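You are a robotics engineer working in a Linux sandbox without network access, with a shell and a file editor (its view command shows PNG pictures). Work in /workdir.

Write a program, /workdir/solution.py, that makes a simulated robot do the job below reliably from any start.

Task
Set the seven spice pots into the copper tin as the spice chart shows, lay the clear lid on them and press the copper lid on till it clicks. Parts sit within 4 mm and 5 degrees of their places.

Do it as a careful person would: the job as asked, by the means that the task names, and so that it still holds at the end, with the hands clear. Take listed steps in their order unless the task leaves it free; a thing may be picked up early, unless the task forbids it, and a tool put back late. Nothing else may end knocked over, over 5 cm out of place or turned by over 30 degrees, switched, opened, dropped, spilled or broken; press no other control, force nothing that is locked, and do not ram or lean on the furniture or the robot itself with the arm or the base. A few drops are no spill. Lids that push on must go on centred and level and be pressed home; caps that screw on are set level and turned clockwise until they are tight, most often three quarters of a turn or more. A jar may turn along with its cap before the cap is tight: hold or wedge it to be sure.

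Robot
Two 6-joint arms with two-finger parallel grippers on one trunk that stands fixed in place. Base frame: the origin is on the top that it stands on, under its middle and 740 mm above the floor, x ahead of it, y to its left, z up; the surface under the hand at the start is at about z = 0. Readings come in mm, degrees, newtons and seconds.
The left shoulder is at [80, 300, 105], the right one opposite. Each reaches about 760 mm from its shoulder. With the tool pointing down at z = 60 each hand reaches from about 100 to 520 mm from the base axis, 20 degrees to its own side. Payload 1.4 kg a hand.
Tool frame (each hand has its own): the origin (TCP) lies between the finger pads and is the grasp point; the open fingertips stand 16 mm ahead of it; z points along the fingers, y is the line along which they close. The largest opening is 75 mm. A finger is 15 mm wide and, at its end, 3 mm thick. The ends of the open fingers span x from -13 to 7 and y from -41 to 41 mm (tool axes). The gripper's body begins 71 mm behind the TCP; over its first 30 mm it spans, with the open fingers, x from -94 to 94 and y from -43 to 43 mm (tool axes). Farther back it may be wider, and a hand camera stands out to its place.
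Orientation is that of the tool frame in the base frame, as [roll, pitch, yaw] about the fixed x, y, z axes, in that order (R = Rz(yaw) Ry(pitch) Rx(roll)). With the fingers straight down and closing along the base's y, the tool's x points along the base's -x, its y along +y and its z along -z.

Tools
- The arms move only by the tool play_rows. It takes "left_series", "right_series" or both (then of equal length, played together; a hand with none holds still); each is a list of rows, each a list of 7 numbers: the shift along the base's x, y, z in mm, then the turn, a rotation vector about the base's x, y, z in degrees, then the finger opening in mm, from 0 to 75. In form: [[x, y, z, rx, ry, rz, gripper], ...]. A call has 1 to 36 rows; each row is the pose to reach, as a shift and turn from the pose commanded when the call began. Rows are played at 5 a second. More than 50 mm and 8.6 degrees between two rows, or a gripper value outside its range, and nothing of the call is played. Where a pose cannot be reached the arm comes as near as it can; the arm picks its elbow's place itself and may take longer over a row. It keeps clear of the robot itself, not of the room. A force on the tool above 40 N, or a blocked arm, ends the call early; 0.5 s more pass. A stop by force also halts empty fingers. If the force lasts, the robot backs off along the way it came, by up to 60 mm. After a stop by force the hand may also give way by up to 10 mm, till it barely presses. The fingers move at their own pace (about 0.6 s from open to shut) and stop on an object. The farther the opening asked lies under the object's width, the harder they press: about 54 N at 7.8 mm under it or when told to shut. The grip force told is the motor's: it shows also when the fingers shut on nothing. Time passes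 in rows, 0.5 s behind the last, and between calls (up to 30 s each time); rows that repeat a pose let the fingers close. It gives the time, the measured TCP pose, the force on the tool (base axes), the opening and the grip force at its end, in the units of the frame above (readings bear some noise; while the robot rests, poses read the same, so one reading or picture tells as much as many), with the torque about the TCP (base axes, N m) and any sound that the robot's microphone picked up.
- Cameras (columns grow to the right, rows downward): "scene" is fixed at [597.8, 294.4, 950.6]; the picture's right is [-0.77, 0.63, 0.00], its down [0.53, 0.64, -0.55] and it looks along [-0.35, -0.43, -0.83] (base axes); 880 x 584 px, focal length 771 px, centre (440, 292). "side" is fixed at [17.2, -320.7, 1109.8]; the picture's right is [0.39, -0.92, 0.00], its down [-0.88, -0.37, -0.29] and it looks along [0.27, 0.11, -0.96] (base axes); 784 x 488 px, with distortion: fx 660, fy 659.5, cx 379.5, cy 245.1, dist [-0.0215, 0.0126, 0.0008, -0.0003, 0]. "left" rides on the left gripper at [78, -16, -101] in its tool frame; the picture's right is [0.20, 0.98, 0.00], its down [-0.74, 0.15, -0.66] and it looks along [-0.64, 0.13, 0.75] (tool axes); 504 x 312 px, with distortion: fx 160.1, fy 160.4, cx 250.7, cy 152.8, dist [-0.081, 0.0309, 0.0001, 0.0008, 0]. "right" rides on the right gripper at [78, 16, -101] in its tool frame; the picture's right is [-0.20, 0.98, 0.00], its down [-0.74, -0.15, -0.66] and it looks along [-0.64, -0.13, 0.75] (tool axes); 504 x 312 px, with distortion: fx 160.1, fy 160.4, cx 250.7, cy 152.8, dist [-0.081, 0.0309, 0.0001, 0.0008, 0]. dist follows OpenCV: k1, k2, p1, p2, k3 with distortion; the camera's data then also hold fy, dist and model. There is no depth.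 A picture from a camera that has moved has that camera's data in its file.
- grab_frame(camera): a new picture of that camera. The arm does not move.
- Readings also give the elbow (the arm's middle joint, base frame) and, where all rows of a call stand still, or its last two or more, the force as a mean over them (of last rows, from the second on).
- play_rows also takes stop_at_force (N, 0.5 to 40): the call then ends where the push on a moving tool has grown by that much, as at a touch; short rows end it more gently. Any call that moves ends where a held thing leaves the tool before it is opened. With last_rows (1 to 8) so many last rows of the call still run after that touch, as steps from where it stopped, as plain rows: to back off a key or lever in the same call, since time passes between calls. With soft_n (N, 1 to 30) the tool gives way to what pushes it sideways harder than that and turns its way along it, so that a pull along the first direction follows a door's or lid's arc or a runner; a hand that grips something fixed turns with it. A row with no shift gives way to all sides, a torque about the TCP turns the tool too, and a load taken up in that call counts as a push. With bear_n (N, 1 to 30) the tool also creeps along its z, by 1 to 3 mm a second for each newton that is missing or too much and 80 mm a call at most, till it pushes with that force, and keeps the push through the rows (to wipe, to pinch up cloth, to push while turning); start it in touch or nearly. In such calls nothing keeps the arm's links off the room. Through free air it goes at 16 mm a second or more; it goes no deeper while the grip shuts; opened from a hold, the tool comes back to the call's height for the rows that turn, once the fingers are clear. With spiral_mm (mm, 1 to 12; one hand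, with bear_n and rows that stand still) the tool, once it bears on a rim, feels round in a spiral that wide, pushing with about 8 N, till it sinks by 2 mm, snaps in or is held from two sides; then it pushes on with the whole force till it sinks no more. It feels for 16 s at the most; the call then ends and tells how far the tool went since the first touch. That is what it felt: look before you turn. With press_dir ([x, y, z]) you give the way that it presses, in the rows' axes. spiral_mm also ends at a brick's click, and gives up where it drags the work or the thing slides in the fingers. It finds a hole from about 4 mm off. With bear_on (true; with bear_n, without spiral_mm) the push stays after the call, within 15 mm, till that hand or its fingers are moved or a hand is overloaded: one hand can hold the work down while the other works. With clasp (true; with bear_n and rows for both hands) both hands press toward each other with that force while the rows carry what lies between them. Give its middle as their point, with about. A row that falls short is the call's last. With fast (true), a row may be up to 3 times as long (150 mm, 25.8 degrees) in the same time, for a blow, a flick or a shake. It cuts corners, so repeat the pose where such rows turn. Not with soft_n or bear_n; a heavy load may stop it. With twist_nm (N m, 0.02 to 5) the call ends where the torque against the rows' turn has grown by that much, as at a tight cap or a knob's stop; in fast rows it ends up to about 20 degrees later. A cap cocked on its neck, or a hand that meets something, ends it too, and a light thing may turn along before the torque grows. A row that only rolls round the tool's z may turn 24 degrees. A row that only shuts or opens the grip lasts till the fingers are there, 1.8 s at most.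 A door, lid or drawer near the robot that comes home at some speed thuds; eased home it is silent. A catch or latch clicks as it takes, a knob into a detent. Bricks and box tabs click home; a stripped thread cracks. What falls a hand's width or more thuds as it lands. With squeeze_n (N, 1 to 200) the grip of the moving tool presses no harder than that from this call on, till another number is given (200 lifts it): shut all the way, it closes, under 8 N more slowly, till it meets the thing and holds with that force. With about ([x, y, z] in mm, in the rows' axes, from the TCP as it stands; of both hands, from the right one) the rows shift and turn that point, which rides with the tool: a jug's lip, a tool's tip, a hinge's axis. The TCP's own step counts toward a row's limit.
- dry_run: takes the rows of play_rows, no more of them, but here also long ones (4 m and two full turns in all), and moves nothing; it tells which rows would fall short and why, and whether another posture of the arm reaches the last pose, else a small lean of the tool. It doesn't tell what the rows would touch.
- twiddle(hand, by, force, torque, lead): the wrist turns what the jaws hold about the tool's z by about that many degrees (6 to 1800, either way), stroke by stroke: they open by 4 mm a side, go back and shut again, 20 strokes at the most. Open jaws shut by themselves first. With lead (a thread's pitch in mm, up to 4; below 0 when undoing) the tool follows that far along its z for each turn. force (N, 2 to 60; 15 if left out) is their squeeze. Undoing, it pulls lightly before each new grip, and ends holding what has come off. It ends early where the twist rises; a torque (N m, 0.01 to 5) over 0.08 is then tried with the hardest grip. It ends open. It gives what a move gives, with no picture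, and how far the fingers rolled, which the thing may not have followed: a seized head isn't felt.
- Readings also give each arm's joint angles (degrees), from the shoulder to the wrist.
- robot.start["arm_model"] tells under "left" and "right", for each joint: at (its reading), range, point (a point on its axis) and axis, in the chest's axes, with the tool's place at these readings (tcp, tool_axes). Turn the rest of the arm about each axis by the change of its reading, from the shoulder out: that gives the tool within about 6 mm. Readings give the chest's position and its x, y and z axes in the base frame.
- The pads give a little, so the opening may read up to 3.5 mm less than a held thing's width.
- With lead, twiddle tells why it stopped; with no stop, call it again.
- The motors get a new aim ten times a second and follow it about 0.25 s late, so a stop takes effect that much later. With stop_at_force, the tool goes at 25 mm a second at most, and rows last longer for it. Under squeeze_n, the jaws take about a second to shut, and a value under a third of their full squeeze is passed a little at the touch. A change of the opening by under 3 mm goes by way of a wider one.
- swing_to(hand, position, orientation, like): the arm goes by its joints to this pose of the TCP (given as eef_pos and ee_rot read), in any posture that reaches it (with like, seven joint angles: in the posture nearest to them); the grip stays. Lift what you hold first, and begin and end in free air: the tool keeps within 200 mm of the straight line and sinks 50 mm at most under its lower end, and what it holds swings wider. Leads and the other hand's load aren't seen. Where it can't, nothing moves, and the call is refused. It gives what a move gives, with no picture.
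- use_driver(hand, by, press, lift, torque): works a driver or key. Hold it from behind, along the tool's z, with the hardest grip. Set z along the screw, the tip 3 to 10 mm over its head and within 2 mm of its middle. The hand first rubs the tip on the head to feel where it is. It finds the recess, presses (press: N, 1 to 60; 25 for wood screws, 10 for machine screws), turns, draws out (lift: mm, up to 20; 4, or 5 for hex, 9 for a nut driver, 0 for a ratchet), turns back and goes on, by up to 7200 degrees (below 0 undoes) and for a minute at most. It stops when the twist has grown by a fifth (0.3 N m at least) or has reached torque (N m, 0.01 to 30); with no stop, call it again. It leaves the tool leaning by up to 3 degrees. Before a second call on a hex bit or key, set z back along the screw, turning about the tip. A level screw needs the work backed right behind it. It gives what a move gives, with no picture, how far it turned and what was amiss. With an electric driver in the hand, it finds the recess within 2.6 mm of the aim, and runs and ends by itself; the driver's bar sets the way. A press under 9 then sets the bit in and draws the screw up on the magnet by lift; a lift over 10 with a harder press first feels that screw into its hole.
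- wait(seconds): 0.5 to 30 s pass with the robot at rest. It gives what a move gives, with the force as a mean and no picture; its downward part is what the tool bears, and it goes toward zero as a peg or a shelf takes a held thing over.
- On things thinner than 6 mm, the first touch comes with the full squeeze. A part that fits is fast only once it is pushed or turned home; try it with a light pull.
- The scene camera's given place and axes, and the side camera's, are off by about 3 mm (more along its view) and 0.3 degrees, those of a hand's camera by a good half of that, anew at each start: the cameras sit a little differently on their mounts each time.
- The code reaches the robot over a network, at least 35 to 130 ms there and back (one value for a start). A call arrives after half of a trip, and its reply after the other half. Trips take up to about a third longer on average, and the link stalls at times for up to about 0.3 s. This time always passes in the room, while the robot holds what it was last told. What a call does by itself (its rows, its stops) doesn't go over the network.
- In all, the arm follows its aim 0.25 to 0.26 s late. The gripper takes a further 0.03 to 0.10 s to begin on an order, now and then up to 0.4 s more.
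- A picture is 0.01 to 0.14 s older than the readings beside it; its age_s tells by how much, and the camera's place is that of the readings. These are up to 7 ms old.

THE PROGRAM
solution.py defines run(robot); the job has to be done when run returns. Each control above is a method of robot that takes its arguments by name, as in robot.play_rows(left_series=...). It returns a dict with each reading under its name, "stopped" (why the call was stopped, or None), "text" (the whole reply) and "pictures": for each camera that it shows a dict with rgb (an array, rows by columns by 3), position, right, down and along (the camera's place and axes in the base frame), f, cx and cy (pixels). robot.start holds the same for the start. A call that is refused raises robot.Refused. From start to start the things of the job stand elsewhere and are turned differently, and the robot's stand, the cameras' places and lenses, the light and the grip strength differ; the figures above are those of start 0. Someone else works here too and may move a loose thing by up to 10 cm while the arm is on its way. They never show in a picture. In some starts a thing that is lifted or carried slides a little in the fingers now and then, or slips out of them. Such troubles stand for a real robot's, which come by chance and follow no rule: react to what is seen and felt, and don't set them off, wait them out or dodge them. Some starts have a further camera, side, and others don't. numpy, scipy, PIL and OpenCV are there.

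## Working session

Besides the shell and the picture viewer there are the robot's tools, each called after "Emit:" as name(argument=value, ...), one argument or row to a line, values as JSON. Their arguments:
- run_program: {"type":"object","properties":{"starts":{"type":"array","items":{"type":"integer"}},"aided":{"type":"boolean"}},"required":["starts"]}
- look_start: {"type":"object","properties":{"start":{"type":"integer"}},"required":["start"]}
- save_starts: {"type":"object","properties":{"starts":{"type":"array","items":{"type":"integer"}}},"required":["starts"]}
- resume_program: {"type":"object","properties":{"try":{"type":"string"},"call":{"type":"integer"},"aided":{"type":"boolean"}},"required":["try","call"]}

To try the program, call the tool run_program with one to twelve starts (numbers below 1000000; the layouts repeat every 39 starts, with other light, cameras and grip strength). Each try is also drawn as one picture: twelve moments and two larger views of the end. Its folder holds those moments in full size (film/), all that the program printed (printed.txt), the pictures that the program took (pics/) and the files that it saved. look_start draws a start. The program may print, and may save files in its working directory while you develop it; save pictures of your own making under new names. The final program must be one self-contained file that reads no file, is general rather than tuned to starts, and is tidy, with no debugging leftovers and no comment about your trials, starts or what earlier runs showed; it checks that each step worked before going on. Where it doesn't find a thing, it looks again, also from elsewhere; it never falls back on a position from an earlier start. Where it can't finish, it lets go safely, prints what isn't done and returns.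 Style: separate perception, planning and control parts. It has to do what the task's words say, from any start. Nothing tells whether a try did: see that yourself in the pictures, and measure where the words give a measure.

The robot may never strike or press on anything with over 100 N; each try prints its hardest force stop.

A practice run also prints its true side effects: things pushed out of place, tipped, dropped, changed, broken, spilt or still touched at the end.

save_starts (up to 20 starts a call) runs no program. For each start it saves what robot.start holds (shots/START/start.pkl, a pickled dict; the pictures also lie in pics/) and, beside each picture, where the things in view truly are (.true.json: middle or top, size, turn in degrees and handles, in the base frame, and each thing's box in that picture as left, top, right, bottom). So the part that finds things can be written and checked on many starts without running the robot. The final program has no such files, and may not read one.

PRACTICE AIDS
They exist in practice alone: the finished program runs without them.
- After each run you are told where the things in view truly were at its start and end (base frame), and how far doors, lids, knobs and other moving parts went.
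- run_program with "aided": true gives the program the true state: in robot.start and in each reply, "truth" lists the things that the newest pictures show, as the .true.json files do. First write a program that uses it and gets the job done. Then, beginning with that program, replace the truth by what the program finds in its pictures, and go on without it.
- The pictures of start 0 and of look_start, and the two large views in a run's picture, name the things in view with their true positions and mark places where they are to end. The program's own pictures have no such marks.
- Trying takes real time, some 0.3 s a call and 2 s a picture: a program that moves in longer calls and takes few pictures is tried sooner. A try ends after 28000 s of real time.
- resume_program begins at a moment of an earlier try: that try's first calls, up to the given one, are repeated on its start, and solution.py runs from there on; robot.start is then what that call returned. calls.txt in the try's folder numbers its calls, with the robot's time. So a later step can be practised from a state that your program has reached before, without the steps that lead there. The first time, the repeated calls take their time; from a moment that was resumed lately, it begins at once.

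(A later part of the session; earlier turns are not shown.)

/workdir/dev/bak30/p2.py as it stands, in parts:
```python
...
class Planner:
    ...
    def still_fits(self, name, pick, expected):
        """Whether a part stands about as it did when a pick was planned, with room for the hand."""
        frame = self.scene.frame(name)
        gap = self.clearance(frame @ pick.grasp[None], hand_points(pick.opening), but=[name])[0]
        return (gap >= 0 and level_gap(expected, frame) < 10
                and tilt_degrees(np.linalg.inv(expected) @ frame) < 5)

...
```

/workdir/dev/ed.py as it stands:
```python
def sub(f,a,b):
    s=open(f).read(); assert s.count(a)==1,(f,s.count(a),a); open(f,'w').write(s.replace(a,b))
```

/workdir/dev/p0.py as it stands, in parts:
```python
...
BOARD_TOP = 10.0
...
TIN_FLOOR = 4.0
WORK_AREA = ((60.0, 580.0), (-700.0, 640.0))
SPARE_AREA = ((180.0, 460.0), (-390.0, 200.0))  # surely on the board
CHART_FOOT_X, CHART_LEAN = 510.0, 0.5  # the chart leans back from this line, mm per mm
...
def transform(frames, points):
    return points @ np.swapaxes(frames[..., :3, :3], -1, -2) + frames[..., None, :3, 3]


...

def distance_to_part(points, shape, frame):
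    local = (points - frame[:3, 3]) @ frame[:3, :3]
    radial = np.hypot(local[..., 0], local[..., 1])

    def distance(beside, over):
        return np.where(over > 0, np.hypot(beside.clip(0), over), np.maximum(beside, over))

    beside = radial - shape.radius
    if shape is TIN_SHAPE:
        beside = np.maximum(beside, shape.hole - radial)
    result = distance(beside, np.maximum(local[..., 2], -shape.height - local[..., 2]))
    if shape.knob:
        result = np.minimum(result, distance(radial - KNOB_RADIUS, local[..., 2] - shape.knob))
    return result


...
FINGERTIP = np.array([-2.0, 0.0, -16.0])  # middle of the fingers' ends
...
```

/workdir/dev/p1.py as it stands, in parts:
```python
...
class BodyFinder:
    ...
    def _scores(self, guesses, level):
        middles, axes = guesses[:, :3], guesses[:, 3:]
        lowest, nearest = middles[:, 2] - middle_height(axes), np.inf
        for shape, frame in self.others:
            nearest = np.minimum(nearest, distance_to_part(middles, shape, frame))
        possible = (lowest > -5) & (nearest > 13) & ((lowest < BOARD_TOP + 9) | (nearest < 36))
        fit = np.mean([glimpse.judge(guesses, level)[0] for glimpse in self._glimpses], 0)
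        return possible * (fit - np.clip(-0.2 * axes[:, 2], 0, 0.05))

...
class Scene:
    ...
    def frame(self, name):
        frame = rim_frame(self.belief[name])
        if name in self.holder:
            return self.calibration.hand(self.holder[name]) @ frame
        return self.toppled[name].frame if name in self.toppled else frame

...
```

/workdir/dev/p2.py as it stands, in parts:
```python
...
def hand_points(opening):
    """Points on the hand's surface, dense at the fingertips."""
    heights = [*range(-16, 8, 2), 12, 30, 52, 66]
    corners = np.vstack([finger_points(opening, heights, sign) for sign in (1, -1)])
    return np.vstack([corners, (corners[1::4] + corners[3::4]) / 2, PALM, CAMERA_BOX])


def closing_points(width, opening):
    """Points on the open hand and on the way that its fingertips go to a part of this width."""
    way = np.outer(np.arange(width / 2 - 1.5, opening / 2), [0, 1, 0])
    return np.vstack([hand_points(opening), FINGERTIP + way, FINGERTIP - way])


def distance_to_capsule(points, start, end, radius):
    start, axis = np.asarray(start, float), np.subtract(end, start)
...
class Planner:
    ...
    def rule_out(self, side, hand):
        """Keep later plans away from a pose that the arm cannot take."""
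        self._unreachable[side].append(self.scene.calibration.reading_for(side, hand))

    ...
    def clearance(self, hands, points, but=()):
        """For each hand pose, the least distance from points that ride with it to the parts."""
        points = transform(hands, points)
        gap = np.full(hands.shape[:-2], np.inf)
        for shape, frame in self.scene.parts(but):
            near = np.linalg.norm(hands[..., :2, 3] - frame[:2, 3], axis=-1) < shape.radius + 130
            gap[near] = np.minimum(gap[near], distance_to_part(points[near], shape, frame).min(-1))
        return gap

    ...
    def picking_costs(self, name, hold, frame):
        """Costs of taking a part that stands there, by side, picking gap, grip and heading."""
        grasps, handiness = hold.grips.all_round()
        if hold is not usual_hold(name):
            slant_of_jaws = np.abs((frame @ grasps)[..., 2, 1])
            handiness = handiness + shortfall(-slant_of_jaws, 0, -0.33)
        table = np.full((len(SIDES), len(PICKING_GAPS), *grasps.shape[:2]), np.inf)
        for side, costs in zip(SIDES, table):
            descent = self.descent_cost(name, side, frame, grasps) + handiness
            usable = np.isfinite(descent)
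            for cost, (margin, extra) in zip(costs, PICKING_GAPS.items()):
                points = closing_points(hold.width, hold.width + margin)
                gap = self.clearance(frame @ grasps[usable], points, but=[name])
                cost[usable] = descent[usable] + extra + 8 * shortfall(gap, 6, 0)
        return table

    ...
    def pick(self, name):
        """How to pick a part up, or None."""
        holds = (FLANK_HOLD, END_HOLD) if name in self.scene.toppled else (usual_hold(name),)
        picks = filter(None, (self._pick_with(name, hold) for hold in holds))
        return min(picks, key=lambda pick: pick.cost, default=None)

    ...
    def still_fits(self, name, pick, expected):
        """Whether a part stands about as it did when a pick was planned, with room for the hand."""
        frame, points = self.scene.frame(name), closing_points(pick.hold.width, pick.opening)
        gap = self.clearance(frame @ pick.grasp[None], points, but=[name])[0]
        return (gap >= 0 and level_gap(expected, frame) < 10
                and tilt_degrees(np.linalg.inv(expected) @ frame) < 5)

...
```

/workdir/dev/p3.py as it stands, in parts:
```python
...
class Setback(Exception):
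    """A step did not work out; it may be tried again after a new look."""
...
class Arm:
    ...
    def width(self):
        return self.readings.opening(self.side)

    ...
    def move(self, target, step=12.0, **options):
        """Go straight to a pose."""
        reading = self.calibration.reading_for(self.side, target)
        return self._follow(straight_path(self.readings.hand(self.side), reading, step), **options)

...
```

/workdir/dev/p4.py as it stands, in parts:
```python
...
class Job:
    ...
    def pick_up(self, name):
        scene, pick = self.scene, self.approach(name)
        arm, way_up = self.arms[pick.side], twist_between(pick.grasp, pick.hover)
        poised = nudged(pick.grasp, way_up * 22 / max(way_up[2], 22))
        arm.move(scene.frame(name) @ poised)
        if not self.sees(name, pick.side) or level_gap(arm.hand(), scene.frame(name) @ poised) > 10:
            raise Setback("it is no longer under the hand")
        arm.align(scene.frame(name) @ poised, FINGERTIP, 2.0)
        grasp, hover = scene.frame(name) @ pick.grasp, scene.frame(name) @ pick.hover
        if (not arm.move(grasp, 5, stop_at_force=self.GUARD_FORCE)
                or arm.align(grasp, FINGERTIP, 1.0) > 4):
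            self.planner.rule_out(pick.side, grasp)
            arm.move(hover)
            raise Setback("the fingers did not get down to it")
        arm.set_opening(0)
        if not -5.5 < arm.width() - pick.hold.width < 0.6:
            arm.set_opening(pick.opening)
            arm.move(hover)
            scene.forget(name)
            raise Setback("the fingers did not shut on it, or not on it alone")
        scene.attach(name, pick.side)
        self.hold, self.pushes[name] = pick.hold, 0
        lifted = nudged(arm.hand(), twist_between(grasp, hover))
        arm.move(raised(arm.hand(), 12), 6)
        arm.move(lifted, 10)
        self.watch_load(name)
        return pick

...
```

Emit:
run_program(
  starts=[12,20,38,6,18,30],
  aided=true,
)

```text
start 12: the program ran to its end; ended at 571 s after 393 calls; force stops 0; side effects: none; picture: runs/036_start12/film.png
truly, at the start (base frame, mm): copper spice tin middle [290.0, 0.0, 33.0], turned -90.0 degrees; salt pot middle [433.0, 25.0, 28.0], turned 6.0 degrees; turmeric pot middle [341.0, 148.0, 28.0], turned 88.0 degrees; chilli pot middle [452.0, -239.0, 28.0], turned -3.0 degrees; fennel pot middle [445.0, 161.0, 28.0], turned 92.0 degrees; mustard pot middle [116.0, -78.0, 18.0], turned -64.0 degrees; dry mango pot middle [211.0, 146.0, 28.0], turned 162.0 degrees; cumin pot middle [372.0, -150.0, 28.0], turned -90.0 degrees; clear inner lid middle [319.0, 374.0, 19.0], turned 149.0 degrees; copper window lid middle [233.0, -315.0, 32.0], turned 180.0 degrees; saffron napkin middle [596.0, 391.0, 18.0], its own corners [[677.0, 476.0, 1.0], [582.0, 444.0, 1.0], [526.0, 393.0, 1.0], [648.0, 309.0, 2.0]], 30% lying open; red checked tea towel middle [409.0, -545.0, 27.0], its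 own corners [[535.0, -581.0, 5.0], [433.0, -544.0, 1.0], [270.0, -505.0, 3.0], [407.0, -472.0, 1.0]], 18% lying open; teak board middle [330.0, 0.0, 5.0], turned -90.0 degrees; spice chart middle [610.0, 0.0, 133.0], turned -90.0 degrees
truly, at the end (base frame, mm): copper spice tin middle [290.0, 0.0, 33.0], turned -90.0 degrees; salt pot middle [291.0, 0.0, 32.0], turned 18.0 degrees; turmeric pot middle [341.0, 29.0, 32.0], turned 83.0 degrees; chilli pot middle [341.0, -29.0, 32.0], turned 63.0 degrees; fennel pot middle [290.0, -58.0, 32.0], turned 92.0 degrees; mustard pot middle [239.0, -29.0, 32.0], turned 12.0 degrees; dry mango pot middle [240.0, 30.0, 32.0], turned -65.0 degrees; cumin pot middle [291.0, 59.0, 32.0], turned 100.0 degrees; clear inner lid middle [290.0, -1.0, 59.0], turned 77.0 degrees; copper window lid middle [290.0, 0.0, 69.0], turned -112.0 degrees; red checked tea towel middle [409.0, -545.0, 27.0], its own corners [[535.0, -581.0, 5.0], [433.0, -544.0, 1.0], [270.0, -505.0, 3.0], [407.0, -472.0, 1.0]], 18% lying open; teak board middle [330.0, 0.0, 5.0], turned -90.0 degrees; saffron napkin middle [596.0, 391.0, 18.0], its own corners [[677.0, 476.0, 1.0], [582.0, 444.0, 1.0], [526.0, 393.0, 1.0], [648.0, 309.0, 2.0]], 30% lying open
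real 576 cpu 91

start 20: the program ran to its end; ended at 493 s after 359 calls; force stops 0; side effects: none; picture: runs/036_start20/film.png
truly, at the start (base frame, mm): copper spice tin middle [274.0, -88.0, 33.0], turned -91.0 degrees; salt pot middle [416.0, -119.0, 28.0], turned -73.0 degrees; turmeric pot middle [112.0, -91.0, 18.0], turned 82.0 degrees; chilli pot middle [445.0, -208.0, 28.0], turned 76.0 degrees; fennel pot middle [377.0, 76.0, 28.0], turned -175.0 degrees; mustard pot middle [112.0, 47.0, 18.0], turned 123.0 degrees; dry mango pot middle [314.0, -272.0, 28.0], turned -106.0 degrees; cumin pot middle [195.0, -367.0, 28.0], turned -43.0 degrees; clear inner lid middle [308.0, 287.0, 19.0], turned 159.0 degrees; copper window lid middle [391.0, -425.0, 32.0], turned -89.0 degrees; saffron napkin middle [595.0, 292.0, 18.0], its own corners [[679.0, 376.0, 1.0], [582.0, 344.0, 1.0], [517.0, 292.0, 1.0], [646.0, 208.0, 3.0]], 29% lying open; teak board middle [314.0, -88.0, 5.0], turned -91.0 degrees; spice chart middle [611.0, -64.0, 133.0], turned -93.0 degrees; red checked tea towel middle [409.0, -645.0, 27.0], its own corners [[535.0, -681.0, 5.0], [433.0, -644.0, 1.0], [270.0, -605.0, 3.0], [407.0, -572.0, 1.0]], 18% lying open
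truly, at the end (base frame, mm): copper spice tin middle [276.0, -87.0, 33.0], turned -90.0 degrees; salt pot middle [277.0, -87.0, 32.0], turned -54.0 degrees; turmeric pot middle [326.0, -57.0, 32.0], turned 116.0 degrees; chilli pot middle [327.0, -116.0, 32.0], turned 119.0 degrees; fennel pot middle [277.0, -146.0, 32.0], turned -139.0 degrees; mustard pot middle [225.0, -118.0, 32.0], turned 44.0 degrees; dry mango pot middle [226.0, -60.0, 32.0], turned 11.0 degrees; cumin pot middle [275.0, -29.0, 32.0], turned 134.0 degrees; clear inner lid middle [276.0, -89.0, 59.0], turned 105.0 degrees; copper window lid middle [276.0, -87.0, 69.0], turned -23.0 degrees; red checked tea towel middle [409.0, -645.0, 27.0], its own corners [[535.0, -681.0, 5.0], [433.0, -644.0, 1.0], [270.0, -605.0, 3.0], [407.0, -572.0, 1.0]], 18% lying open; saffron napkin middle [595.0, 292.0, 18.0], its own corners [[679.0, 376.0, 1.0], [582.0, 344.0, 1.0], [517.0, 292.0, 1.0], [646.0, 208.0, 3.0]], 29% lying open; teak board middle [314.0, -88.0, 5.0], turned -91.0 degrees
turmeric: it slipped out of the fingers
dry mango: the fingers did not get down to it
dry mango: it slipped out of the fingers
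real 481 cpu 71

start 38: the program ran to its end; ended at 1011 s after 587 calls; force stops 10, the hardest at 56 N; side effects: none; picture: runs/036_start38/film.png
truly, at the start (base frame, mm): copper spice tin middle [290.0, 100.0, 33.0], turned -90.0 degrees; salt pot middle [465.0, -26.0, 28.0], turned -104.0 degrees; turmeric pot middle [132.0, 67.0, 18.0], turned 41.0 degrees; chilli pot middle [448.0, 122.0, 28.0], turned 54.0 degrees; fennel pot middle [123.0, 195.0, 18.0], turned 175.0 degrees; mustard pot middle [285.0, -55.0, 28.0], turned 74.0 degrees; dry mango pot middle [399.0, 251.0, 28.0], turned -56.0 degrees; cumin pot middle [146.0, -135.0, 24.0], turned -128.0 degrees; clear inner lid middle [235.0, 430.0, 19.0], turned 69.0 degrees; copper window lid middle [310.0, -205.0, 32.0], turned -90.0 degrees; red checked tea towel middle [409.0, -445.0, 27.0], its own corners [[535.0, -481.0, 5.0], [433.0, -444.0, 1.0], [270.0, -405.0, 3.0], [407.0, -372.0, 1.0]], 18% lying open; teak board middle [330.0, 100.0, 5.0], turned -90.0 degrees; saffron napkin middle [596.0, 491.0, 18.0], its own corners [[677.0, 576.0, 1.0], [582.0, 544.0, 1.0], [526.0, 493.0, 1.0], [648.0, 409.0, 2.0]], 30% lying open; spice chart middle [624.0, 96.0, 133.0], turned -90.0 degrees
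truly, at the end (base frame, mm): copper spice tin middle [303.0, 48.0, 33.0], turned -118.0 degrees; salt pot middle [305.0, 44.0, 32.0], turned -39.0 degrees; turmeric pot middle [360.0, 33.0, 32.0], turned 49.0 degrees; chilli pot middle [320.0, -9.0, 32.0], turned 90.0 degrees; fennel pot middle [264.0, 3.0, 32.0], turned -114.0 degrees; dry mango pot middle [203.0, 165.0, 28.0], turned -53.0 degrees; cumin pot middle [344.0, 86.0, 32.0], turned -108.0 degrees; clear inner lid middle [235.0, 430.0, 19.0], turned 69.0 degrees; copper window lid middle [310.0, -205.0, 32.0], turned -90.0 degrees; red checked tea towel middle [409.0, -445.0, 27.0], its own corners [[535.0, -481.0, 5.0], [433.0, -444.0, 1.0], [270.0, -405.0, 3.0], [407.0, -372.0, 1.0]], 18% lying open; teak board middle [330.0, 100.0, 5.0], turned -90.0 degrees; saffron napkin middle [596.0, 491.0, 18.0], its own corners [[677.0, 576.0, 1.0], [582.0, 544.0, 1.0], [526.0, 493.0, 1.0], [648.0, 409.0, 2.0]], 30% lying open
dry mango: the fingers did not shut on it, or not on it alone
cumin: the fingers did not get down to it
cumin: it is no longer under the hand
cumin: it is no longer under the hand
cumin: it is no longer under the hand
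cumin: it is no longer under the hand
cumin: it is no longer under the hand
cumin: it is no longer under the hand
cumin: it is no longer under the hand
cumin: it is no longer under the hand
cumin: the fingers did not get down to it
cumin: it is no longer under the hand
cumin: it is no longer under the hand
cumin: it is no longer under the hand
cumin: it is no longer under the hand
Stopped, the cumin does not come to sit in its place. Not done: dry mango, mustard, clear lid, copper lid.
real 1054 cpu 311

start 6: the program ran to its end; ended at 604 s after 438 calls; force stops 0; side effects: none; picture: runs/036_start6/film.png
truly, at the start (base frame, mm): copper spice tin middle [290.0, -200.0, 33.0], turned -90.0 degrees; salt pot middle [428.0, -184.0, 28.0], turned -178.0 degrees; turmeric pot middle [164.0, 0.0, 28.0], turned 67.0 degrees; chilli pot middle [474.0, -353.0, 28.0], turned -90.0 degrees; fennel pot middle [116.0, -157.0, 18.0], turned 7.0 degrees; mustard pot middle [150.0, -391.0, 25.0], turned 122.0 degrees; dry mango pot middle [275.0, -40.0, 28.0], turned 2.0 degrees; cumin pot middle [372.0, -350.0, 28.0], turned -90.0 degrees; clear inner lid middle [310.0, 100.0, 19.0], turned -90.0 degrees; copper window lid middle [382.0, -511.0, 32.0], turned 78.0 degrees; teak board middle [330.0, -200.0, 5.0], turned -90.0 degrees; spice chart middle [610.0, -200.0, 133.0], turned -90.0 degrees; saffron napkin middle [596.0, 191.0, 18.0], its own corners [[677.0, 276.0, 1.0], [582.0, 244.0, 1.0], [526.0, 193.0, 1.0], [648.0, 109.0, 2.0]], 30% lying open
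truly, at the end (base frame, mm): copper spice tin middle [290.0, -200.0, 33.0], turned -90.0 degrees; salt pot middle [291.0, -201.0, 32.0], turned -178.0 degrees; turmeric pot middle [340.0, -171.0, 32.0], turned 133.0 degrees; chilli pot middle [342.0, -229.0, 32.0], turned -96.0 degrees; fennel pot middle [291.0, -259.0, 32.0], turned -98.0 degrees; mustard pot middle [239.0, -228.0, 32.0], turned -159.0 degrees; dry mango pot middle [239.0, -170.0, 32.0], turned -141.0 degrees; cumin pot middle [289.0, -141.0, 32.0], turned -90.0 degrees; clear inner lid middle [291.0, -200.0, 59.0], turned -132.0 degrees; copper window lid middle [290.0, -200.0, 69.0], turned 126.0 degrees; teak board middle [330.0, -200.0, 5.0], turned -90.0 degrees; saffron napkin middle [596.0, 191.0, 18.0], its own corners [[677.0, 276.0, 1.0], [582.0, 244.0, 1.0], [526.0, 193.0, 1.0], [648.0, 109.0, 2.0]], 30% lying open; red checked tea towel middle [409.0, -745.0, 27.0], its own corners [[535.0, -781.0, 5.0], [433.0, -744.0, 1.0], [270.0, -705.0, 3.0], [407.0, -672.0, 1.0]], 18% lying open; spice chart middle [610.0, -200.0, 133.0], turned -90.0 degrees
real 614 cpu 109

start 18: the program ran to its end; ended at 610 s after 442 calls; force stops 0; side effects: none; picture: runs/036_start18/film.png
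truly, at the start (base frame, mm): copper spice tin middle [290.0, 0.0, 33.0], turned -90.0 degrees; salt pot middle [133.0, -136.0, 18.0], turned 90.0 degrees; turmeric pot middle [121.0, 48.0, 18.0], turned -6.0 degrees; chilli pot middle [395.0, -148.0, 28.0], turned -84.0 degrees; fennel pot middle [152.0, 152.0, 26.0], turned -135.0 degrees; mustard pot middle [254.0, 136.0, 28.0], turned 92.0 degrees; dry mango pot middle [440.0, 141.0, 28.0], turned 27.0 degrees; cumin pot middle [459.0, 52.0, 28.0], turned 100.0 degrees; clear inner lid middle [250.0, 337.0, 19.0], turned -67.0 degrees; copper window lid middle [234.0, -322.0, 32.0], turned 97.0 degrees; saffron napkin middle [596.0, 391.0, 18.0], its own corners [[677.0, 476.0, 1.0], [582.0, 444.0, 1.0], [526.0, 393.0, 1.0], [648.0, 309.0, 2.0]], 30% lying open; red checked tea towel middle [409.0, -545.0, 27.0], its own corners [[535.0, -581.0, 5.0], [433.0, -544.0, 1.0], [270.0, -505.0, 3.0], [407.0, -472.0, 1.0]], 18% lying open; teak board middle [330.0, 0.0, 5.0], turned -90.0 degrees; spice chart middle [622.0, -3.0, 133.0], turned -90.0 degrees
truly, at the end (base frame, mm): copper spice tin middle [290.0, 0.0, 33.0], turned -90.0 degrees; salt pot middle [291.0, -2.0, 32.0], turned -137.0 degrees; turmeric pot middle [342.0, 28.0, 32.0], turned 21.0 degrees; chilli pot middle [340.0, -30.0, 32.0], turned -36.0 degrees; fennel pot middle [292.0, -59.0, 32.0], turned -154.0 degrees; mustard pot middle [240.0, -30.0, 32.0], turned 61.0 degrees; dry mango pot middle [240.0, 30.0, 32.0], turned 98.0 degrees; cumin pot middle [290.0, 58.0, 32.0], turned 159.0 degrees; clear inner lid middle [290.0, -1.0, 59.0], turned -132.0 degrees; copper window lid middle [290.0, 0.0, 69.0], turned 164.0 degrees; red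 checked tea towel middle [409.0, -545.0, 27.0], its own corners [[535.0, -581.0, 5.0], [433.0, -544.0, 1.0], [270.0, -505.0, 3.0], [407.0, -472.0, 1.0]], 18% lying open; teak board middle [330.0, 0.0, 5.0], turned -90.0 degrees; saffron napkin middle [596.0, 391.0, 18.0], its own corners [[677.0, 476.0, 1.0], [582.0, 444.0, 1.0], [526.0, 393.0, 1.0], [648.0, 309.0, 2.0]], 30% lying open
real 601 cpu 93

start 30: the program ran to its end; ended at 541 s after 369 calls; force stops 0; side effects: none; picture: runs/036_start30/film.png
truly, at the start (base frame, mm): copper spice tin middle [290.0, 0.0, 33.0], turned -90.0 degrees; salt pot middle [340.0, -152.0, 28.0], turned 145.0 degrees; turmeric pot middle [369.0, 173.0, 28.0], turned -168.0 degrees; chilli pot middle [427.0, -31.0, 28.0], turned -179.0 degrees; fennel pot middle [131.0, 12.0, 18.0], turned 125.0 degrees; mustard pot middle [120.0, -116.0, 18.0], turned -150.0 degrees; dry mango pot middle [446.0, 57.0, 28.0], turned -141.0 degrees; cumin pot middle [164.0, -225.0, 28.0], turned -166.0 degrees; clear inner lid middle [286.0, 346.0, 19.0], turned 101.0 degrees; copper window lid middle [352.0, -316.0, 32.0], turned -92.0 degrees; saffron napkin middle [596.0, 391.0, 18.0], its own corners [[677.0, 476.0, 1.0], [582.0, 444.0, 1.0], [526.0, 393.0, 1.0], [648.0, 309.0, 2.0]], 30% lying open; red checked tea towel middle [409.0, -545.0, 27.0], its own corners [[535.0, -581.0, 5.0], [433.0, -544.0, 1.0], [270.0, -505.0, 3.0], [407.0, -472.0, 1.0]], 18% lying open; spice chart middle [616.0, -83.0, 133.0], turned -89.0 degrees; teak board middle [330.0, 0.0, 5.0], turned -90.0 degrees
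truly, at the end (base frame, mm): copper spice tin middle [290.0, 0.0, 33.0], turned -90.0 degrees; salt pot middle [291.0, 0.0, 32.0], turned -167.0 degrees; turmeric pot middle [341.0, 29.0, 32.0], turned 178.0 degrees; chilli pot middle [341.0, -29.0, 32.0], turned -178.0 degrees; fennel pot middle [291.0, -58.0, 32.0], turned 46.0 degrees; mustard pot middle [239.0, -29.0, 32.0], turned -136.0 degrees; dry mango pot middle [239.0, 31.0, 32.0], turned -70.0 degrees; cumin pot middle [290.0, 58.0, 32.0], turned -64.0 degrees; clear inner lid middle [290.0, -1.0, 59.0], turned 41.0 degrees; copper window lid middle [290.0, 0.0, 69.0], turned -8.0 degrees; red checked tea towel middle [409.0, -545.0, 27.0], its own corners [[535.0, -581.0, 5.0], [433.0, -544.0, 1.0], [270.0, -505.0, 3.0], [407.0, -472.0, 1.0]], 18% lying open; teak board middle [330.0, 0.0, 5.0], turned -90.0 degrees; saffron napkin middle [596.0, 391.0, 18.0], its own corners [[677.0, 476.0, 1.0], [582.0, 444.0, 1.0], [526.0, 393.0, 1.0], [648.0, 309.0, 2.0]], 30% lying open
real 538 cpu 93
```

```bash
cd /workdir/dev && mkdir -p bak36 && cp p?.py bak36/; f=../runs/036_start38/log.txt; grep -nE "^(DROP|PLAN|SETBACK|LETGO|PUSH)|topped|LOST" $f | cut -c1-190 | sed -n 12,62p
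```

```text
199:PLAN turmeric [134.9  68.6  36.3  -0.    0. ] left 55.6 cost 0.5 lean 10 open 75 q [ 75.  -3. 126.  59.  80. -99.] 
230:LETGO turmeric sal[ 0.7 -0.1  0.5] fen[-0.2 -0.3  0.2] chi[0.  1.6 0.2] tur[0.3 1.8 0.3] tin [293.9 102.1  55.8]
231:PLAN cumin [ 142.1 -134.    42.   -16.     0.6] left 55.6 cost 0.5 lean 10 open 75 q [ 87.  38.  73.  61.  99. -47.] 
263:LETGO cumin sal[ 1.  -1.2  0.4] fen[-0.3 -1.2  0.1] chi[0.1 0.9 0.1] tur[0.7 0.4 0.3] cum[ 0.7 -0.   0.1] tin [293.7 102.7  55.8]
264:PLAN dry mango [401.9 255.1  46.1  -0.1  -0. ] left 55.6 cost 0.1 lean 10 open 75 q [   9.   17.  100.   65.   80. -105.] 
277:DROP 265 dry mango slot [257.  145.5  49.7]
295:PLAN dry mango [229.1 104.1  40.8 -54.2 -68.3] right 54.6 cost 13.2 lean -35 open 68 q [ 71.   9. 127.  -8. 103.  15.] via
309:SETBACK the fingers did not shut on it, or not on it alone
320:  304 look right dry,fen,sal,tin,tur LOST {'chilli'}  BODY dry mango [260.8 112.3  44.9] ax [-0.7 -0.5  0.4] tilt 64 s 0.38 [29, 34, 40, 45, 36] ERR [-26.8  11.3   3.9] ttilt 86
326:PLAN dry mango [244.5  92.5  76.1 -11.  -20.4] right 54.6 cost 3.2 lean 25 open 75 q [ 66.   8. 121.   3.  94.   4.] via
328:  310 look right chi,fen LOST {'dry mango'} 
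331:  313 look right chi,fen,sal,tin,tur LOST {'cumin'} 
346:PLAN dry mango [271.2 108.3  42.6 -78.9  28. ] left 54.6 cost 11.8 lean -55 open 62 q [ 54.   0. 124.  38. 118.  24.] via
368:LETGO dry mango sal[ 3.5 -4.6  0.5] fen[-38.2  12.7   0. ] chi[-32.5 -28.3  -0.3] tur[-8.4  8.6 -0.6] tin [306.3  50.7  56.1]
476:PLAN cumin [546.1 150.8  61.4 -40.9 -36.4] left 54.6 cost 12.2 lean -25 open 75 q [ 20.  49.  50.  65. 116.  59.] via
489:SETBACK the fingers did not get down to it
490:PLAN cumin [553.  152.1  61.8 -27.6 -45.7] left 54.6 cost 12.2 lean 15 open 75 q [ 32.  59.  47.  74. 129. -88.] via
494:  467 look left  LOST {'cumin'} 
506:  478 look left dry,tur LOST {'cumin'} 
512:PLAN cumin [580.4  56.9  53.2 -33.2  23.4] left 54.6 cost 12.2 lean -5 open 75 q [ 24.  51.  53.  41.  84. -10.] via
515:PLAN cumin [581.3  59.7  55.3 -26.9  30.6] left 54.6 cost 12.2 lean -5 open 75 q [ 23.  53.  49.  45.  75. -24.] via
518:  488 t832.5 l n4 [ 14.1 -11.2 -20.   -2.9  -6.1  -1.7  74.6] [556.3, 60.5, 88.9] F [-7.3, 3.1, -0.1] w 74.7 ['stopped in row 4 (left hand): the force on the tool passed its limit at 47 
520:SETBACK it is no longer under the hand
521:PLAN cumin [582.1  57.7  55.1 -28.9  31.9] left 54.6 cost 12.2 lean -5 open 75 q [ 22.  52.  52.  41.  74. -18.] via
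525:PLAN cumin [583.5  60.8  55.6 -26.4  43.3] left 54.6 cost 12.2 lean -5 open 75 q [ 20.  47.  63.  31.  63. -31.] via
530:SETBACK it is no longer under the hand
531:PLAN cumin [585.6  60.4  54.4 -27.5  41.9] left 54.6 cost 12.2 lean -5 open 75 q [ 20.  48.  61.  32.  64. -25.] via
534:  500 look left  LOST {'cumin'} 
538:PLAN cumin [597.3  54.6  57.7 -33.5  45.2] left 54.6 cost 12.2 lean -15 open 75 q [ 21.  55.  46.  42.  69. -26.] via
541:  505 t870.7 l n4 [23.2  7.   3.9  1.  -5.9  2.6 74.6] [554.5, 37.3, 94.7] F [3.9, -0.7, 1.4] w 71.9 ['stopped in row 3 (left hand): the force on the tool passed its limit at 46 N (the r
543:SETBACK it is no longer under the hand
544:PLAN cumin [592.7  62.4  62.6 -30.   40.1] left 54.6 cost 12.2 lean -5 open 75 q [ 20.  48.  60.  32.  67. -25.] via
550:SETBACK it is no longer under the hand
551:PLAN cumin [592.1  63.5  62.4 -32.2  40.4] left 54.6 cost 12.2 lean -5 open 75 q [ 20.  46.  65.  27.  68. -24.] via
555:  517 t886.4 l n4 [24.4  9.9  2.8  1.8 -5.9  2.6 74.6] [553.1, 41.6, 92.6] F [-1.9, 1.6, -0.5] w 71.6 ['stopped in row 3 (left hand): the force on the tool passed its limit at 46 N (the 
557:SETBACK it is no longer under the hand
558:PLAN cumin [591.9  63.5  62.4 -28.   39.5] left 54.6 cost 12.2 lean -5 open 75 q [ 20.  50.  56.  36.  67. -26.] via
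562:PLAN cumin [590.2  64.4  60.3 -26.1  28.2] left 54.6 cost 12.2 lean 5 open 75 q [ 21.  47.  63.  30.  72. -19.] via
565:PLAN cumin [583.5  68.4  59.2 -32.6  38.2] left 54.6 cost 12.2 lean -5 open 75 q [ 20.  45.  67.  27.  69. -19.] via
568:  527 t904.1 l n3 [11.5  8.5 -4.8  3.2 -4.4  3.9 74.6] [560.3, 44.4, 94.8] F [-3.3, 1.3, 1.3] w 72.5 ['stopped in row 3 (left hand): the force on the tool passed its limit at 42 N (the r
570:SETBACK it is no longer under the hand
571:PLAN cumin [579.4  72.1  63.1 -32.5  39.3] left 54.6 cost 12.2 lean -15 open 75 q [ 21.  51.  50.  46.  74. -27.] via
575:PLAN cumin [583.6  64.1  59.  -33.2  33.8] left 54.6 cost 12.2 lean -5 open 75 q [ 21.  46.  64.  31.  74. -18.] via
580:SETBACK it is no longer under the hand
581:PLAN cumin [582.4  65.2  59.9 -33.9  34.2] left 54.6 cost 12.2 lean -5 open 75 q [ 21.  45.  66.  29.  74. -18.] via
585:  541 t924.0 l n3 [13.1 -0.2 -6.6  0.  -4.4  0.3 74.6] [560.7, 53.7, 94.4] F [-2.7, -0.1, 1.5] w 74.4 ['stopped in row 3 (left hand): the force on the tool passed its limit at 45 N (the 
587:SETBACK it is no longer under the hand
588:PLAN cumin [582.6  64.7  59.6 -34.2  34.2] left 54.6 cost 12.2 lean -5 open 75 q [ 21.  45.  66.  28.  74. -18.] via
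596:  551 t935.2 l n2 [ 6.9  0.3  1.6  0.2 -2.   0.1 74.6] [560.4, 54.7, 93.2] F [-4.5, 0.6, 1.4] w 74.4 ['stopped in row 2 (left hand): the force on the tool passed its limit at 43 N (the r
597:  552 t936.7 l n9 [ 17.9   0.3 -30.3   0.6  -5.    0.2  74.6] stop16.0 [557.1, 54.6, 91.5] F [-3.5, 1.2, -1.3] w 74.7 ['stopped in row 4 (left hand): the force on the tool changed by as 
599:SETBACK the fingers did not get down to it
```

```bash
cd /workdir/dev && f=../runs/036_start38/log.txt; sed -n 277,372p $f | grep -vE "^ +[0-9]+ t[0-9.]+ . n([7-9]|1[0-9]|2[0-9]) " | sed -E 's/ +/ /g' | cut -c1-190
```

```text
DROP 265 dry mango slot [257. 145.5 49.7]
 267 look left chi,cop,cum,mus,sal,tin,tur 
 269 look left chi,cum,fen,mus,sal,tin,tur 
 271 look left chi,cum,fen,mus,sal,tin,tur 
 273 look left chi,cle,cum,fen,sal,tin 
SEARCH BODY dry mango [240.8 117.9 40. ] ax [-0.6 -0.8 0. ] tilt 87 s 0.56 [61, 47, 34, 77] ERR [-0.7 -0.8 -0.8] ttilt 86
 276 look left chi,cum,dry,fen,mus,sal,tin,tur BODY dry mango [240.3 117.3 39.9] ax [-0.6 -0.8 0.1] tilt 85 s 0.58 [61, 53, 31, 73, 67] ERR [-1.1 -1.4 -0.9] ttilt 86
 278 look left chi,cum,dry,fen,mus,sal,tin,tur BODY dry mango [240.7 117.9 40. ] ax [-0.6 -0.8 0.1] tilt 87 s 0.53 [61, 50, 33, 77, 63, 28] ERR [-0.6 -0.7 -0.9] ttilt 86
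 280 look left cle,cum,dry,fen,mus,sal,tin,tur BODY dry mango [240.6 117.8 40.1] ax [-0.6 -0.8 0.1] tilt 87 s 0.55 [61, 50, 33, 77, 64, 28, 68] ERR [-0.5 -0.7 -0.7] ttilt 86
SEARCH BODY dry mango [240.2 118.2 40. ] ax [-0.6 -0.8 0. ] tilt 88 s 0.60 [72, 63, 31, 70] ERR [-0.9 -0.4 -0.8] ttilt 86
PLAN dry mango [229.1 104.1 40.8 -54.2 -68.3] right 54.6 cost 13.2 lean -35 open 68 q [ 71. 9. 127. -8. 103. 15.] via
 283 look right dry,fen BODY dry mango [239.8 117.8 39.8] ax [-0.7 -0.8 0.1] tilt 86 s 0.60 [71, 67, 31, 69, 62] ERR [-1.3 -0.7 -1. ] ttilt 86
 285 t429.5 r n2 [-0.3 4.8 2.1 -0.7 0.4 -1.7 67.6] [231.7, 76.7, 105.3] F [-1.3, -1.9, -0.8] w 67.9 
 286 look right dry,fen,sal BODY dry mango [240.3 118. 39.7] ax [-0.6 -0.8 0.1] tilt 86 s 0.61 [71, 66, 31, 68, 61, 68] ERR [-0.8 -0.6 -1.2] ttilt 86
 287 t430.9 r n2 [ 0.1 -2.2 -2.6 -0.7 0.4 -0.7 67.6] [232.7, 74.9, 102.9] F [-0.4, 0.1, 0.8] w 67.9 
 289 t435.6 r n2 [ 1.8 0.5 0.9 0.2 -0.7 -0.3 67.6] [239.5, 89.9, 36.2] F [-1.6, -1.7, 0.6] w 67.9 
 290 t436.7 r n2 [ 1.5 0.2 1.2 0.2 -0.4 -0.1 67.6] [240.1, 90.0, 36.2] F [-0.7, 1.0, 0.4] w 68.2 
 291 t437.8 r n2 [ 1. 0.1 1.2 0. -0.4 0. 67.6] [240.4, 90.2, 36.4] F [-0.9, 1.3, -1.1] w 68.2 
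 292 t439.2 r n2 [0. 0. 0. 0. 0. 0. 0.] [244.7, 93.4, 41.7] F [-2.3, -1.2, 2.1] w 3.4 
 293 t440.7 r n2 [ 0. 0. 0. 0. 0. 0. 67.6] [242.4, 94.7, 41.3] F [-1.1, 1.5, 1.3] w 67.0 
SETBACK the fingers did not shut on it, or not on it alone
 296 look right 
 298 look right tin 
 300 look right sal,tin 
 302 look right cle,cop,fen,sal,tin 
SEARCH BODY dry mango [260.8 112.3 45.1] ax [-0.7 -0.5 0.4] tilt 64 s 0.38 [29, 34, 41, 45] ERR [-26.1 11.1 4. ] ttilt 86
 304 look right dry,fen,sal,tin,tur LOST {'chilli'} BODY dry mango [260.8 112.3 44.9] ax [-0.7 -0.5 0.4] tilt 64 s 0.38 [29, 34, 40, 45, 36] ERR [-26.8 11.3 3.9] ttilt 86
 306 look right chi,dry,fen,sal,tin,tur NEW chilli [323.6 -6.1 49.9 0. 0. ] BODY dry mango [261.3 112.8 44.7] ax [-0.7 -0.5 0.5] tilt 63 s 0.35 [29, 35, 39, 44, 36, 25] ERR [-26.3 11.9 3.7] 
 308 look right chi,cle,cop,dry,fen,mus,sal,tin,tur BODY dry mango [261.4 112.9 44.6] ax [-0.7 -0.5 0.5] tilt 63 s 0.37 [28, 36, 39, 42, 36, 25, 51] ERR [-26.2 11.9 3.5] ttilt 86
SEARCH BODY dry mango [247.9 98.8 59.6] ax [-0.2 -0.3 0.9] tilt 23 s 0.43 [50, 29, 26, 64] ERR [-39.7 -2.1 18.4] ttilt 86
PLAN dry mango [244.5 92.5 76.1 -11. -20.4] right 54.6 cost 3.2 lean 25 open 75 q [ 66. 8. 121. 3. 94. 4.] via
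 310 look right chi,fen LOST {'dry mango'} 
 311 look right chi,fen 
 313 look right chi,fen,sal,tin,tur LOST {'cumin'} 
 315 look right chi,fen,sal,tin,tur 
 317 look right chi,fen,sal,tin,tur 
 319 look right cle,cop,fen,mus,sal,tin,tur 
SEARCH BODY dry mango [287.2 101.3 41.4] ax [-0.9 0.3 0.1] tilt 87 s 0.60 [70, 41, 60, 67] ERR [-0.4 0.5 0.2] ttilt 86
 321 look right dry,fen,sal,tin,tur BODY dry mango [287.8 102. 39.7] ax [-1. 0.3 0.1] tilt 86 s 0.57 [66, 48, 58, 63, 50] ERR [ 0.1 1.1 -1.5] ttilt 86
 323 look right chi,dry,fen,sal,tin,tur BODY dry mango [287.8 102.1 39.7] ax [-1. 0.3 0.1] tilt 86 s 0.58 [68, 46, 59, 62, 49, 63] ERR [ 0. 1.2 -1.5] ttilt 86
 325 look right chi,cle,cop,dry,fen,mus,sal,tin,tur BODY dry mango [287.9 102.3 40.3] ax [-1. 0.3 0.1] tilt 86 s 0.62 [69, 45, 59, 62, 46, 65, 85] ERR [ 0.1 1.4 -1. ] ttilt 86
SEARCH BODY dry mango [288.1 102.3 40.7] ax [-0.9 0.3 0.1] tilt 84 s 0.66 [66, 45, 66, 87] ERR [ 0.3 1.4 -0.5] ttilt 86
PLAN dry mango [271.2 108.3 42.6 -78.9 28. ] left 54.6 cost 11.8 lean -55 open 62 q [ 54. 0. 124. 38. 118. 24.] via
 328 look left chi,dry,fen,mus,sal,tin BODY dry mango [287.8 101.4 40.2] ax [-0.9 0.3 0.1] tilt 86 s 0.66 [66, 48, 62, 83, 69] ERR [-0.2 0.3 -1. ] ttilt 86
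 330 t542.6 l n5 [ 14.4 -13.2 -32.9 -0.2 -2.7 1.1 61.6] [258.4, 106.8, 83.2] F [1.0, -0.9, 1.0] w 62.0 
 331 look left dry,fen BODY dry mango [288. 101.5 41. ] ax [-0.9 0.3 0.1] tilt 85 s 0.63 [69, 43, 63, 87, 65, 49] ERR [-0. 0.4 -0.2] ttilt 86
 333 t546.6 l n2 [-0.8 -0.7 -0.5 -0.2 0.6 -0.2 61.6] [274.8, 93.0, 52.6] F [-0.8, 1.2, -0.1] w 62.0 
 334 t547.8 l n2 [0. 0. 0. 0. 0. 0. 0.] [274.8, 93.7, 52.4] F [-1.3, 1.5, 0.5] w 53.9 
 335 t549.3 l n4 [ 0.1 0.1 12. -0. -0. -0. 0. ] [274.5, 94.2, 62.6] F [-0.2, 0.0, -2.1] w 53.9 
 337 look left chi,dry,fen,mus,sal,tin held [-13.5 -0.2 -2.1 -54.9 0.1] off [-15.1 52.5 55.6] tilt 85.3 ERR [-4.6 -1.6 2.1] ttilt 86
STANCE dry mango head 66 up 6 tip 14 gaps [35.9 29. ] tip [ -4.8 0.2 -17.4] cost 0.8
 339 look left chi,dry,fen,sal,tin,tur held [-13.5 0.1 -2.8 -55.6 0.1] off [-50.2 90.9 60.7] tilt 16.0 ERR [0.3 0.5 4.4] ttilt 15
 342 look left dry,sal,tur held [-13.4 0.2 -3.4 -56. 0. ] off [-50.1 88.4 6.3] tilt 14.2 ERR [0.2 0.6 3.8] ttilt 13
 343 t565.1 l n3 [ 0.3 -0.1 -4.9 -0.3 -0.2 -0. 0. ] stop16.0 [210.2, 174.6, 48.8] F [1.6, -0.7, 0.6] w 53.9 
 344 t566.4 l n2 [ 0. 0. 0. 0. 0. 0. 69.6] [210.8, 174.3, 48.3] F [-0.5, -0.2, -0.9] w 70.1 
 345 t568.2 l n6 [ 0. -0. 22.2 -0. 0. -0. 69.6] [211.5, 174.1, 69.4] F [0.3, 0.1, -1.9] w 70.1 
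 346 t569.7 l n4 [-0. -0. 34.4 -0. 0. -0. 75. ] [211.8, 175.0, 103.9] F [0.2, -0.7, -1.9] w 75.0 
 347 look left chi,dry,fen,sal,tin,tur NEW dry mango [205.8 168. 46. -0. 0. ] 
LETGO dry mango sal[ 3.5 -4.6 0.5] fen[-38.2 12.7 0. ] chi[-32.5 -28.3 -0.3] tur[-8.4 8.6 -0.6] tin [306.3 50.7 56.1]
 349 look left chi,cop,fen,mus,sal,tin,tur 
 351 look left chi,dry,fen,mus,sal,tin,tur 
```

```bash
cd /workdir/dev && python3 - <<'E'
from ed import sub
sub('p0.py','''def distance_to_part(points, shape, frame):
''','''def distance_to_part(points, shape, frame, anchors):
    """Signed distances. A point has to keep to its anchor's side of the tin's wall."""
''')
sub('p0.py','''        beside = np.maximum(beside, shape.hole - radial)
''','''        inside = np.linalg.norm(anchors[..., :2] - frame[:2, 3], axis=-1) < shape.radius
        beside = np.where(inside, shape.hole - radial, beside)
''')
sub('p0.py','''WORK_AREA = ((60.0, 580.0), (-700.0, 640.0))
''','''WORK_AREA = ((60.0, 525.0), (-700.0, 640.0))  # ends before the chart and its drawn pots
''')
sub('p1.py','''distance_to_part(middles, shape, frame))
        possible = (lowest > -5) & (nearest > 13) & ((lowest < BOARD_TOP + 9) | (nearest < 36))
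''','''distance_to_part(middles, shape, frame, middles))
        supported = (lowest < BOARD_TOP + 9) | (nearest < 36)
        possible = supported & (lowest > -5) & (nearest > 13) & (middles[:, 0] < WORK_AREA[0][1])
''')
sub('p2.py','''def closing_points(width, opening):
    """Points on the open hand and on the way that its fingertips go to a part of this width."""
    way = np.outer(np.arange(width / 2 - 1.5, opening / 2), [0, 1, 0])
    return np.vstack([hand_points(opening), FINGERTIP + way, FINGERTIP - way])


''','')
sub('p2.py','''closing_points(hold.width, hold.width + margin)''','''hand_points(hold.width + margin)''')
sub('p2.py','''        frame, points = self.scene.frame(name), closing_points(pick.hold.width, pick.opening)
        gap = self.clearance(frame @ pick.grasp[None], points, but=[name])[0]
''','''        frame = self.scene.frame(name)
        gap = self.clearance(frame @ pick.grasp[None], hand_points(pick.opening), but=[name])[0]
''')
sub('p2.py','''        points = transform(hands, points)
''','''        points, tips = transform(hands, points), transform(hands, FINGERTIP[None])
''')
sub('p2.py','''            gap[near] = np.minimum(gap[near], distance_to_part(points[near], shape, frame).min(-1))
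''','''            distances = distance_to_part(points[near], shape, frame, tips[near])
            gap[near] = np.minimum(gap[near], distances.min(-1))
''')
sub('p4.py','''        arm.move(scene.frame(name) @ poised)
''','''        if not arm.move(scene.frame(name) @ poised):
            self.planner.rule_out(pick.side, scene.frame(name) @ pick.grasp)
            raise Setback("something is in the hand's way")
''')
E
grep -n "distance_to_part\|WORK_AREA" p?.py; awk 'length>100' p?.py; ./build.sh 900 e10.py; cat t24.py | head -30
```

```text
p0.py:78:WORK_AREA = ((60.0, 525.0), (-700.0, 640.0))  # ends before the chart and its drawn pots
p0.py:169:def distance_to_part(points, shape, frame, anchors):
p1.py:163:        x, y = np.meshgrid(*(np.arange(low - 90, high + 90, cell) for low, high in WORK_AREA))
p1.py:176:        (near, far), (right, left) = WORK_AREA
p1.py:353:            nearest = np.minimum(nearest, distance_to_part(middles, shape, frame, middles))
p1.py:355:        possible = supported & (lowest > -5) & (nearest > 13) & (middles[:, 0] < WORK_AREA[0][1])
p2.py:215:            distances = distance_to_part(points[near], shape, frame, tips[near])
# planner on toppled pots
from t3 import *
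import types
for s in eval(sys.argv[1]):
  rng=np.random.default_rng(s)
  for case in range(4):
    sc,pl=truth_scene(s); names=list(CHART); k=int(rng.integers(1,7)); n=names[k]; c=sc.frame(TIN)[:3,3]
    for m in names[:k]: sc.belief.reset(m,rim_state(place_of(m,sc.frame(TIN))),np.ones(5))
    tilt=rng.choice([87,87,87,50,179]) if case else 87; hd=rng.uniform(-180,180); R=facing(hd,-tilt); ax=R[:,2]
    if case==0: m=place_of(n,sc.frame(TIN))[:3,3].copy(); m[2]=14
    else:
        for _ in range(999):
            m=np.r_[rng.uniform(130,450),c[1]+rng.uniform(-280,250),10]
            if all(np.linalg.norm(m[:2]-f[:2,3])>sh.radius+33 for sh,f in sc.parts([n])) and all(np.linalg.norm(m[:2]-a.base)>110 for a in pl.arms.values()): break
    m[2]+=middle_height(ax); sc.toppled[n]=types.SimpleNamespace(frame=pose(m+18*ax,R)); o=f'{s} {"in" if case==0 else "  "} {n[:3]} {m[:2].astype(int)} t{tilt} h{hd:.0f}:'; t=time.time()
    for step in range(4):
        p=pl.pick(n); f=sc.frame(n)
        if p is None: o+=' NONE'; break
        g=f@p.grasp; o+=f' | {p.side[0]} w{p.hold.width:.0f} c{p.cost:.1f} lean{np.degrees(np.arcsin(g[2,0])):.0f}'
        if b:=bad(pl,p.side,pl.parking(p.side),f@p.hover): o+=f'!come{b}'
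        sethand(sc,p.side,g); sc.attach(n,p.side); sethand(sc,p.side,f@p.hover)
        tg=pl.stopovers(n,p.hold)[0]; st,cc=pl.stance(n,p.hold,tg,False); h=tg@st@sc.grip(n)
        if b:=bad(pl,p.side,f@p.hover,raised(h,carry_lift(SHAPES[n],tg)),n): o+=f'!way{b}'
        o+=f'>{np.degrees(np.arcsin(h[2,0])):.0f} tip{tilt_degrees(st):.0f} c{cc:.1f}'; sc.holder.pop(n)
        if tilt_degrees(st)<50: break
        sc.toppled[n].frame=tg@st
    print(o,f'{time.time()-t:.0f}s',flush=True)
```

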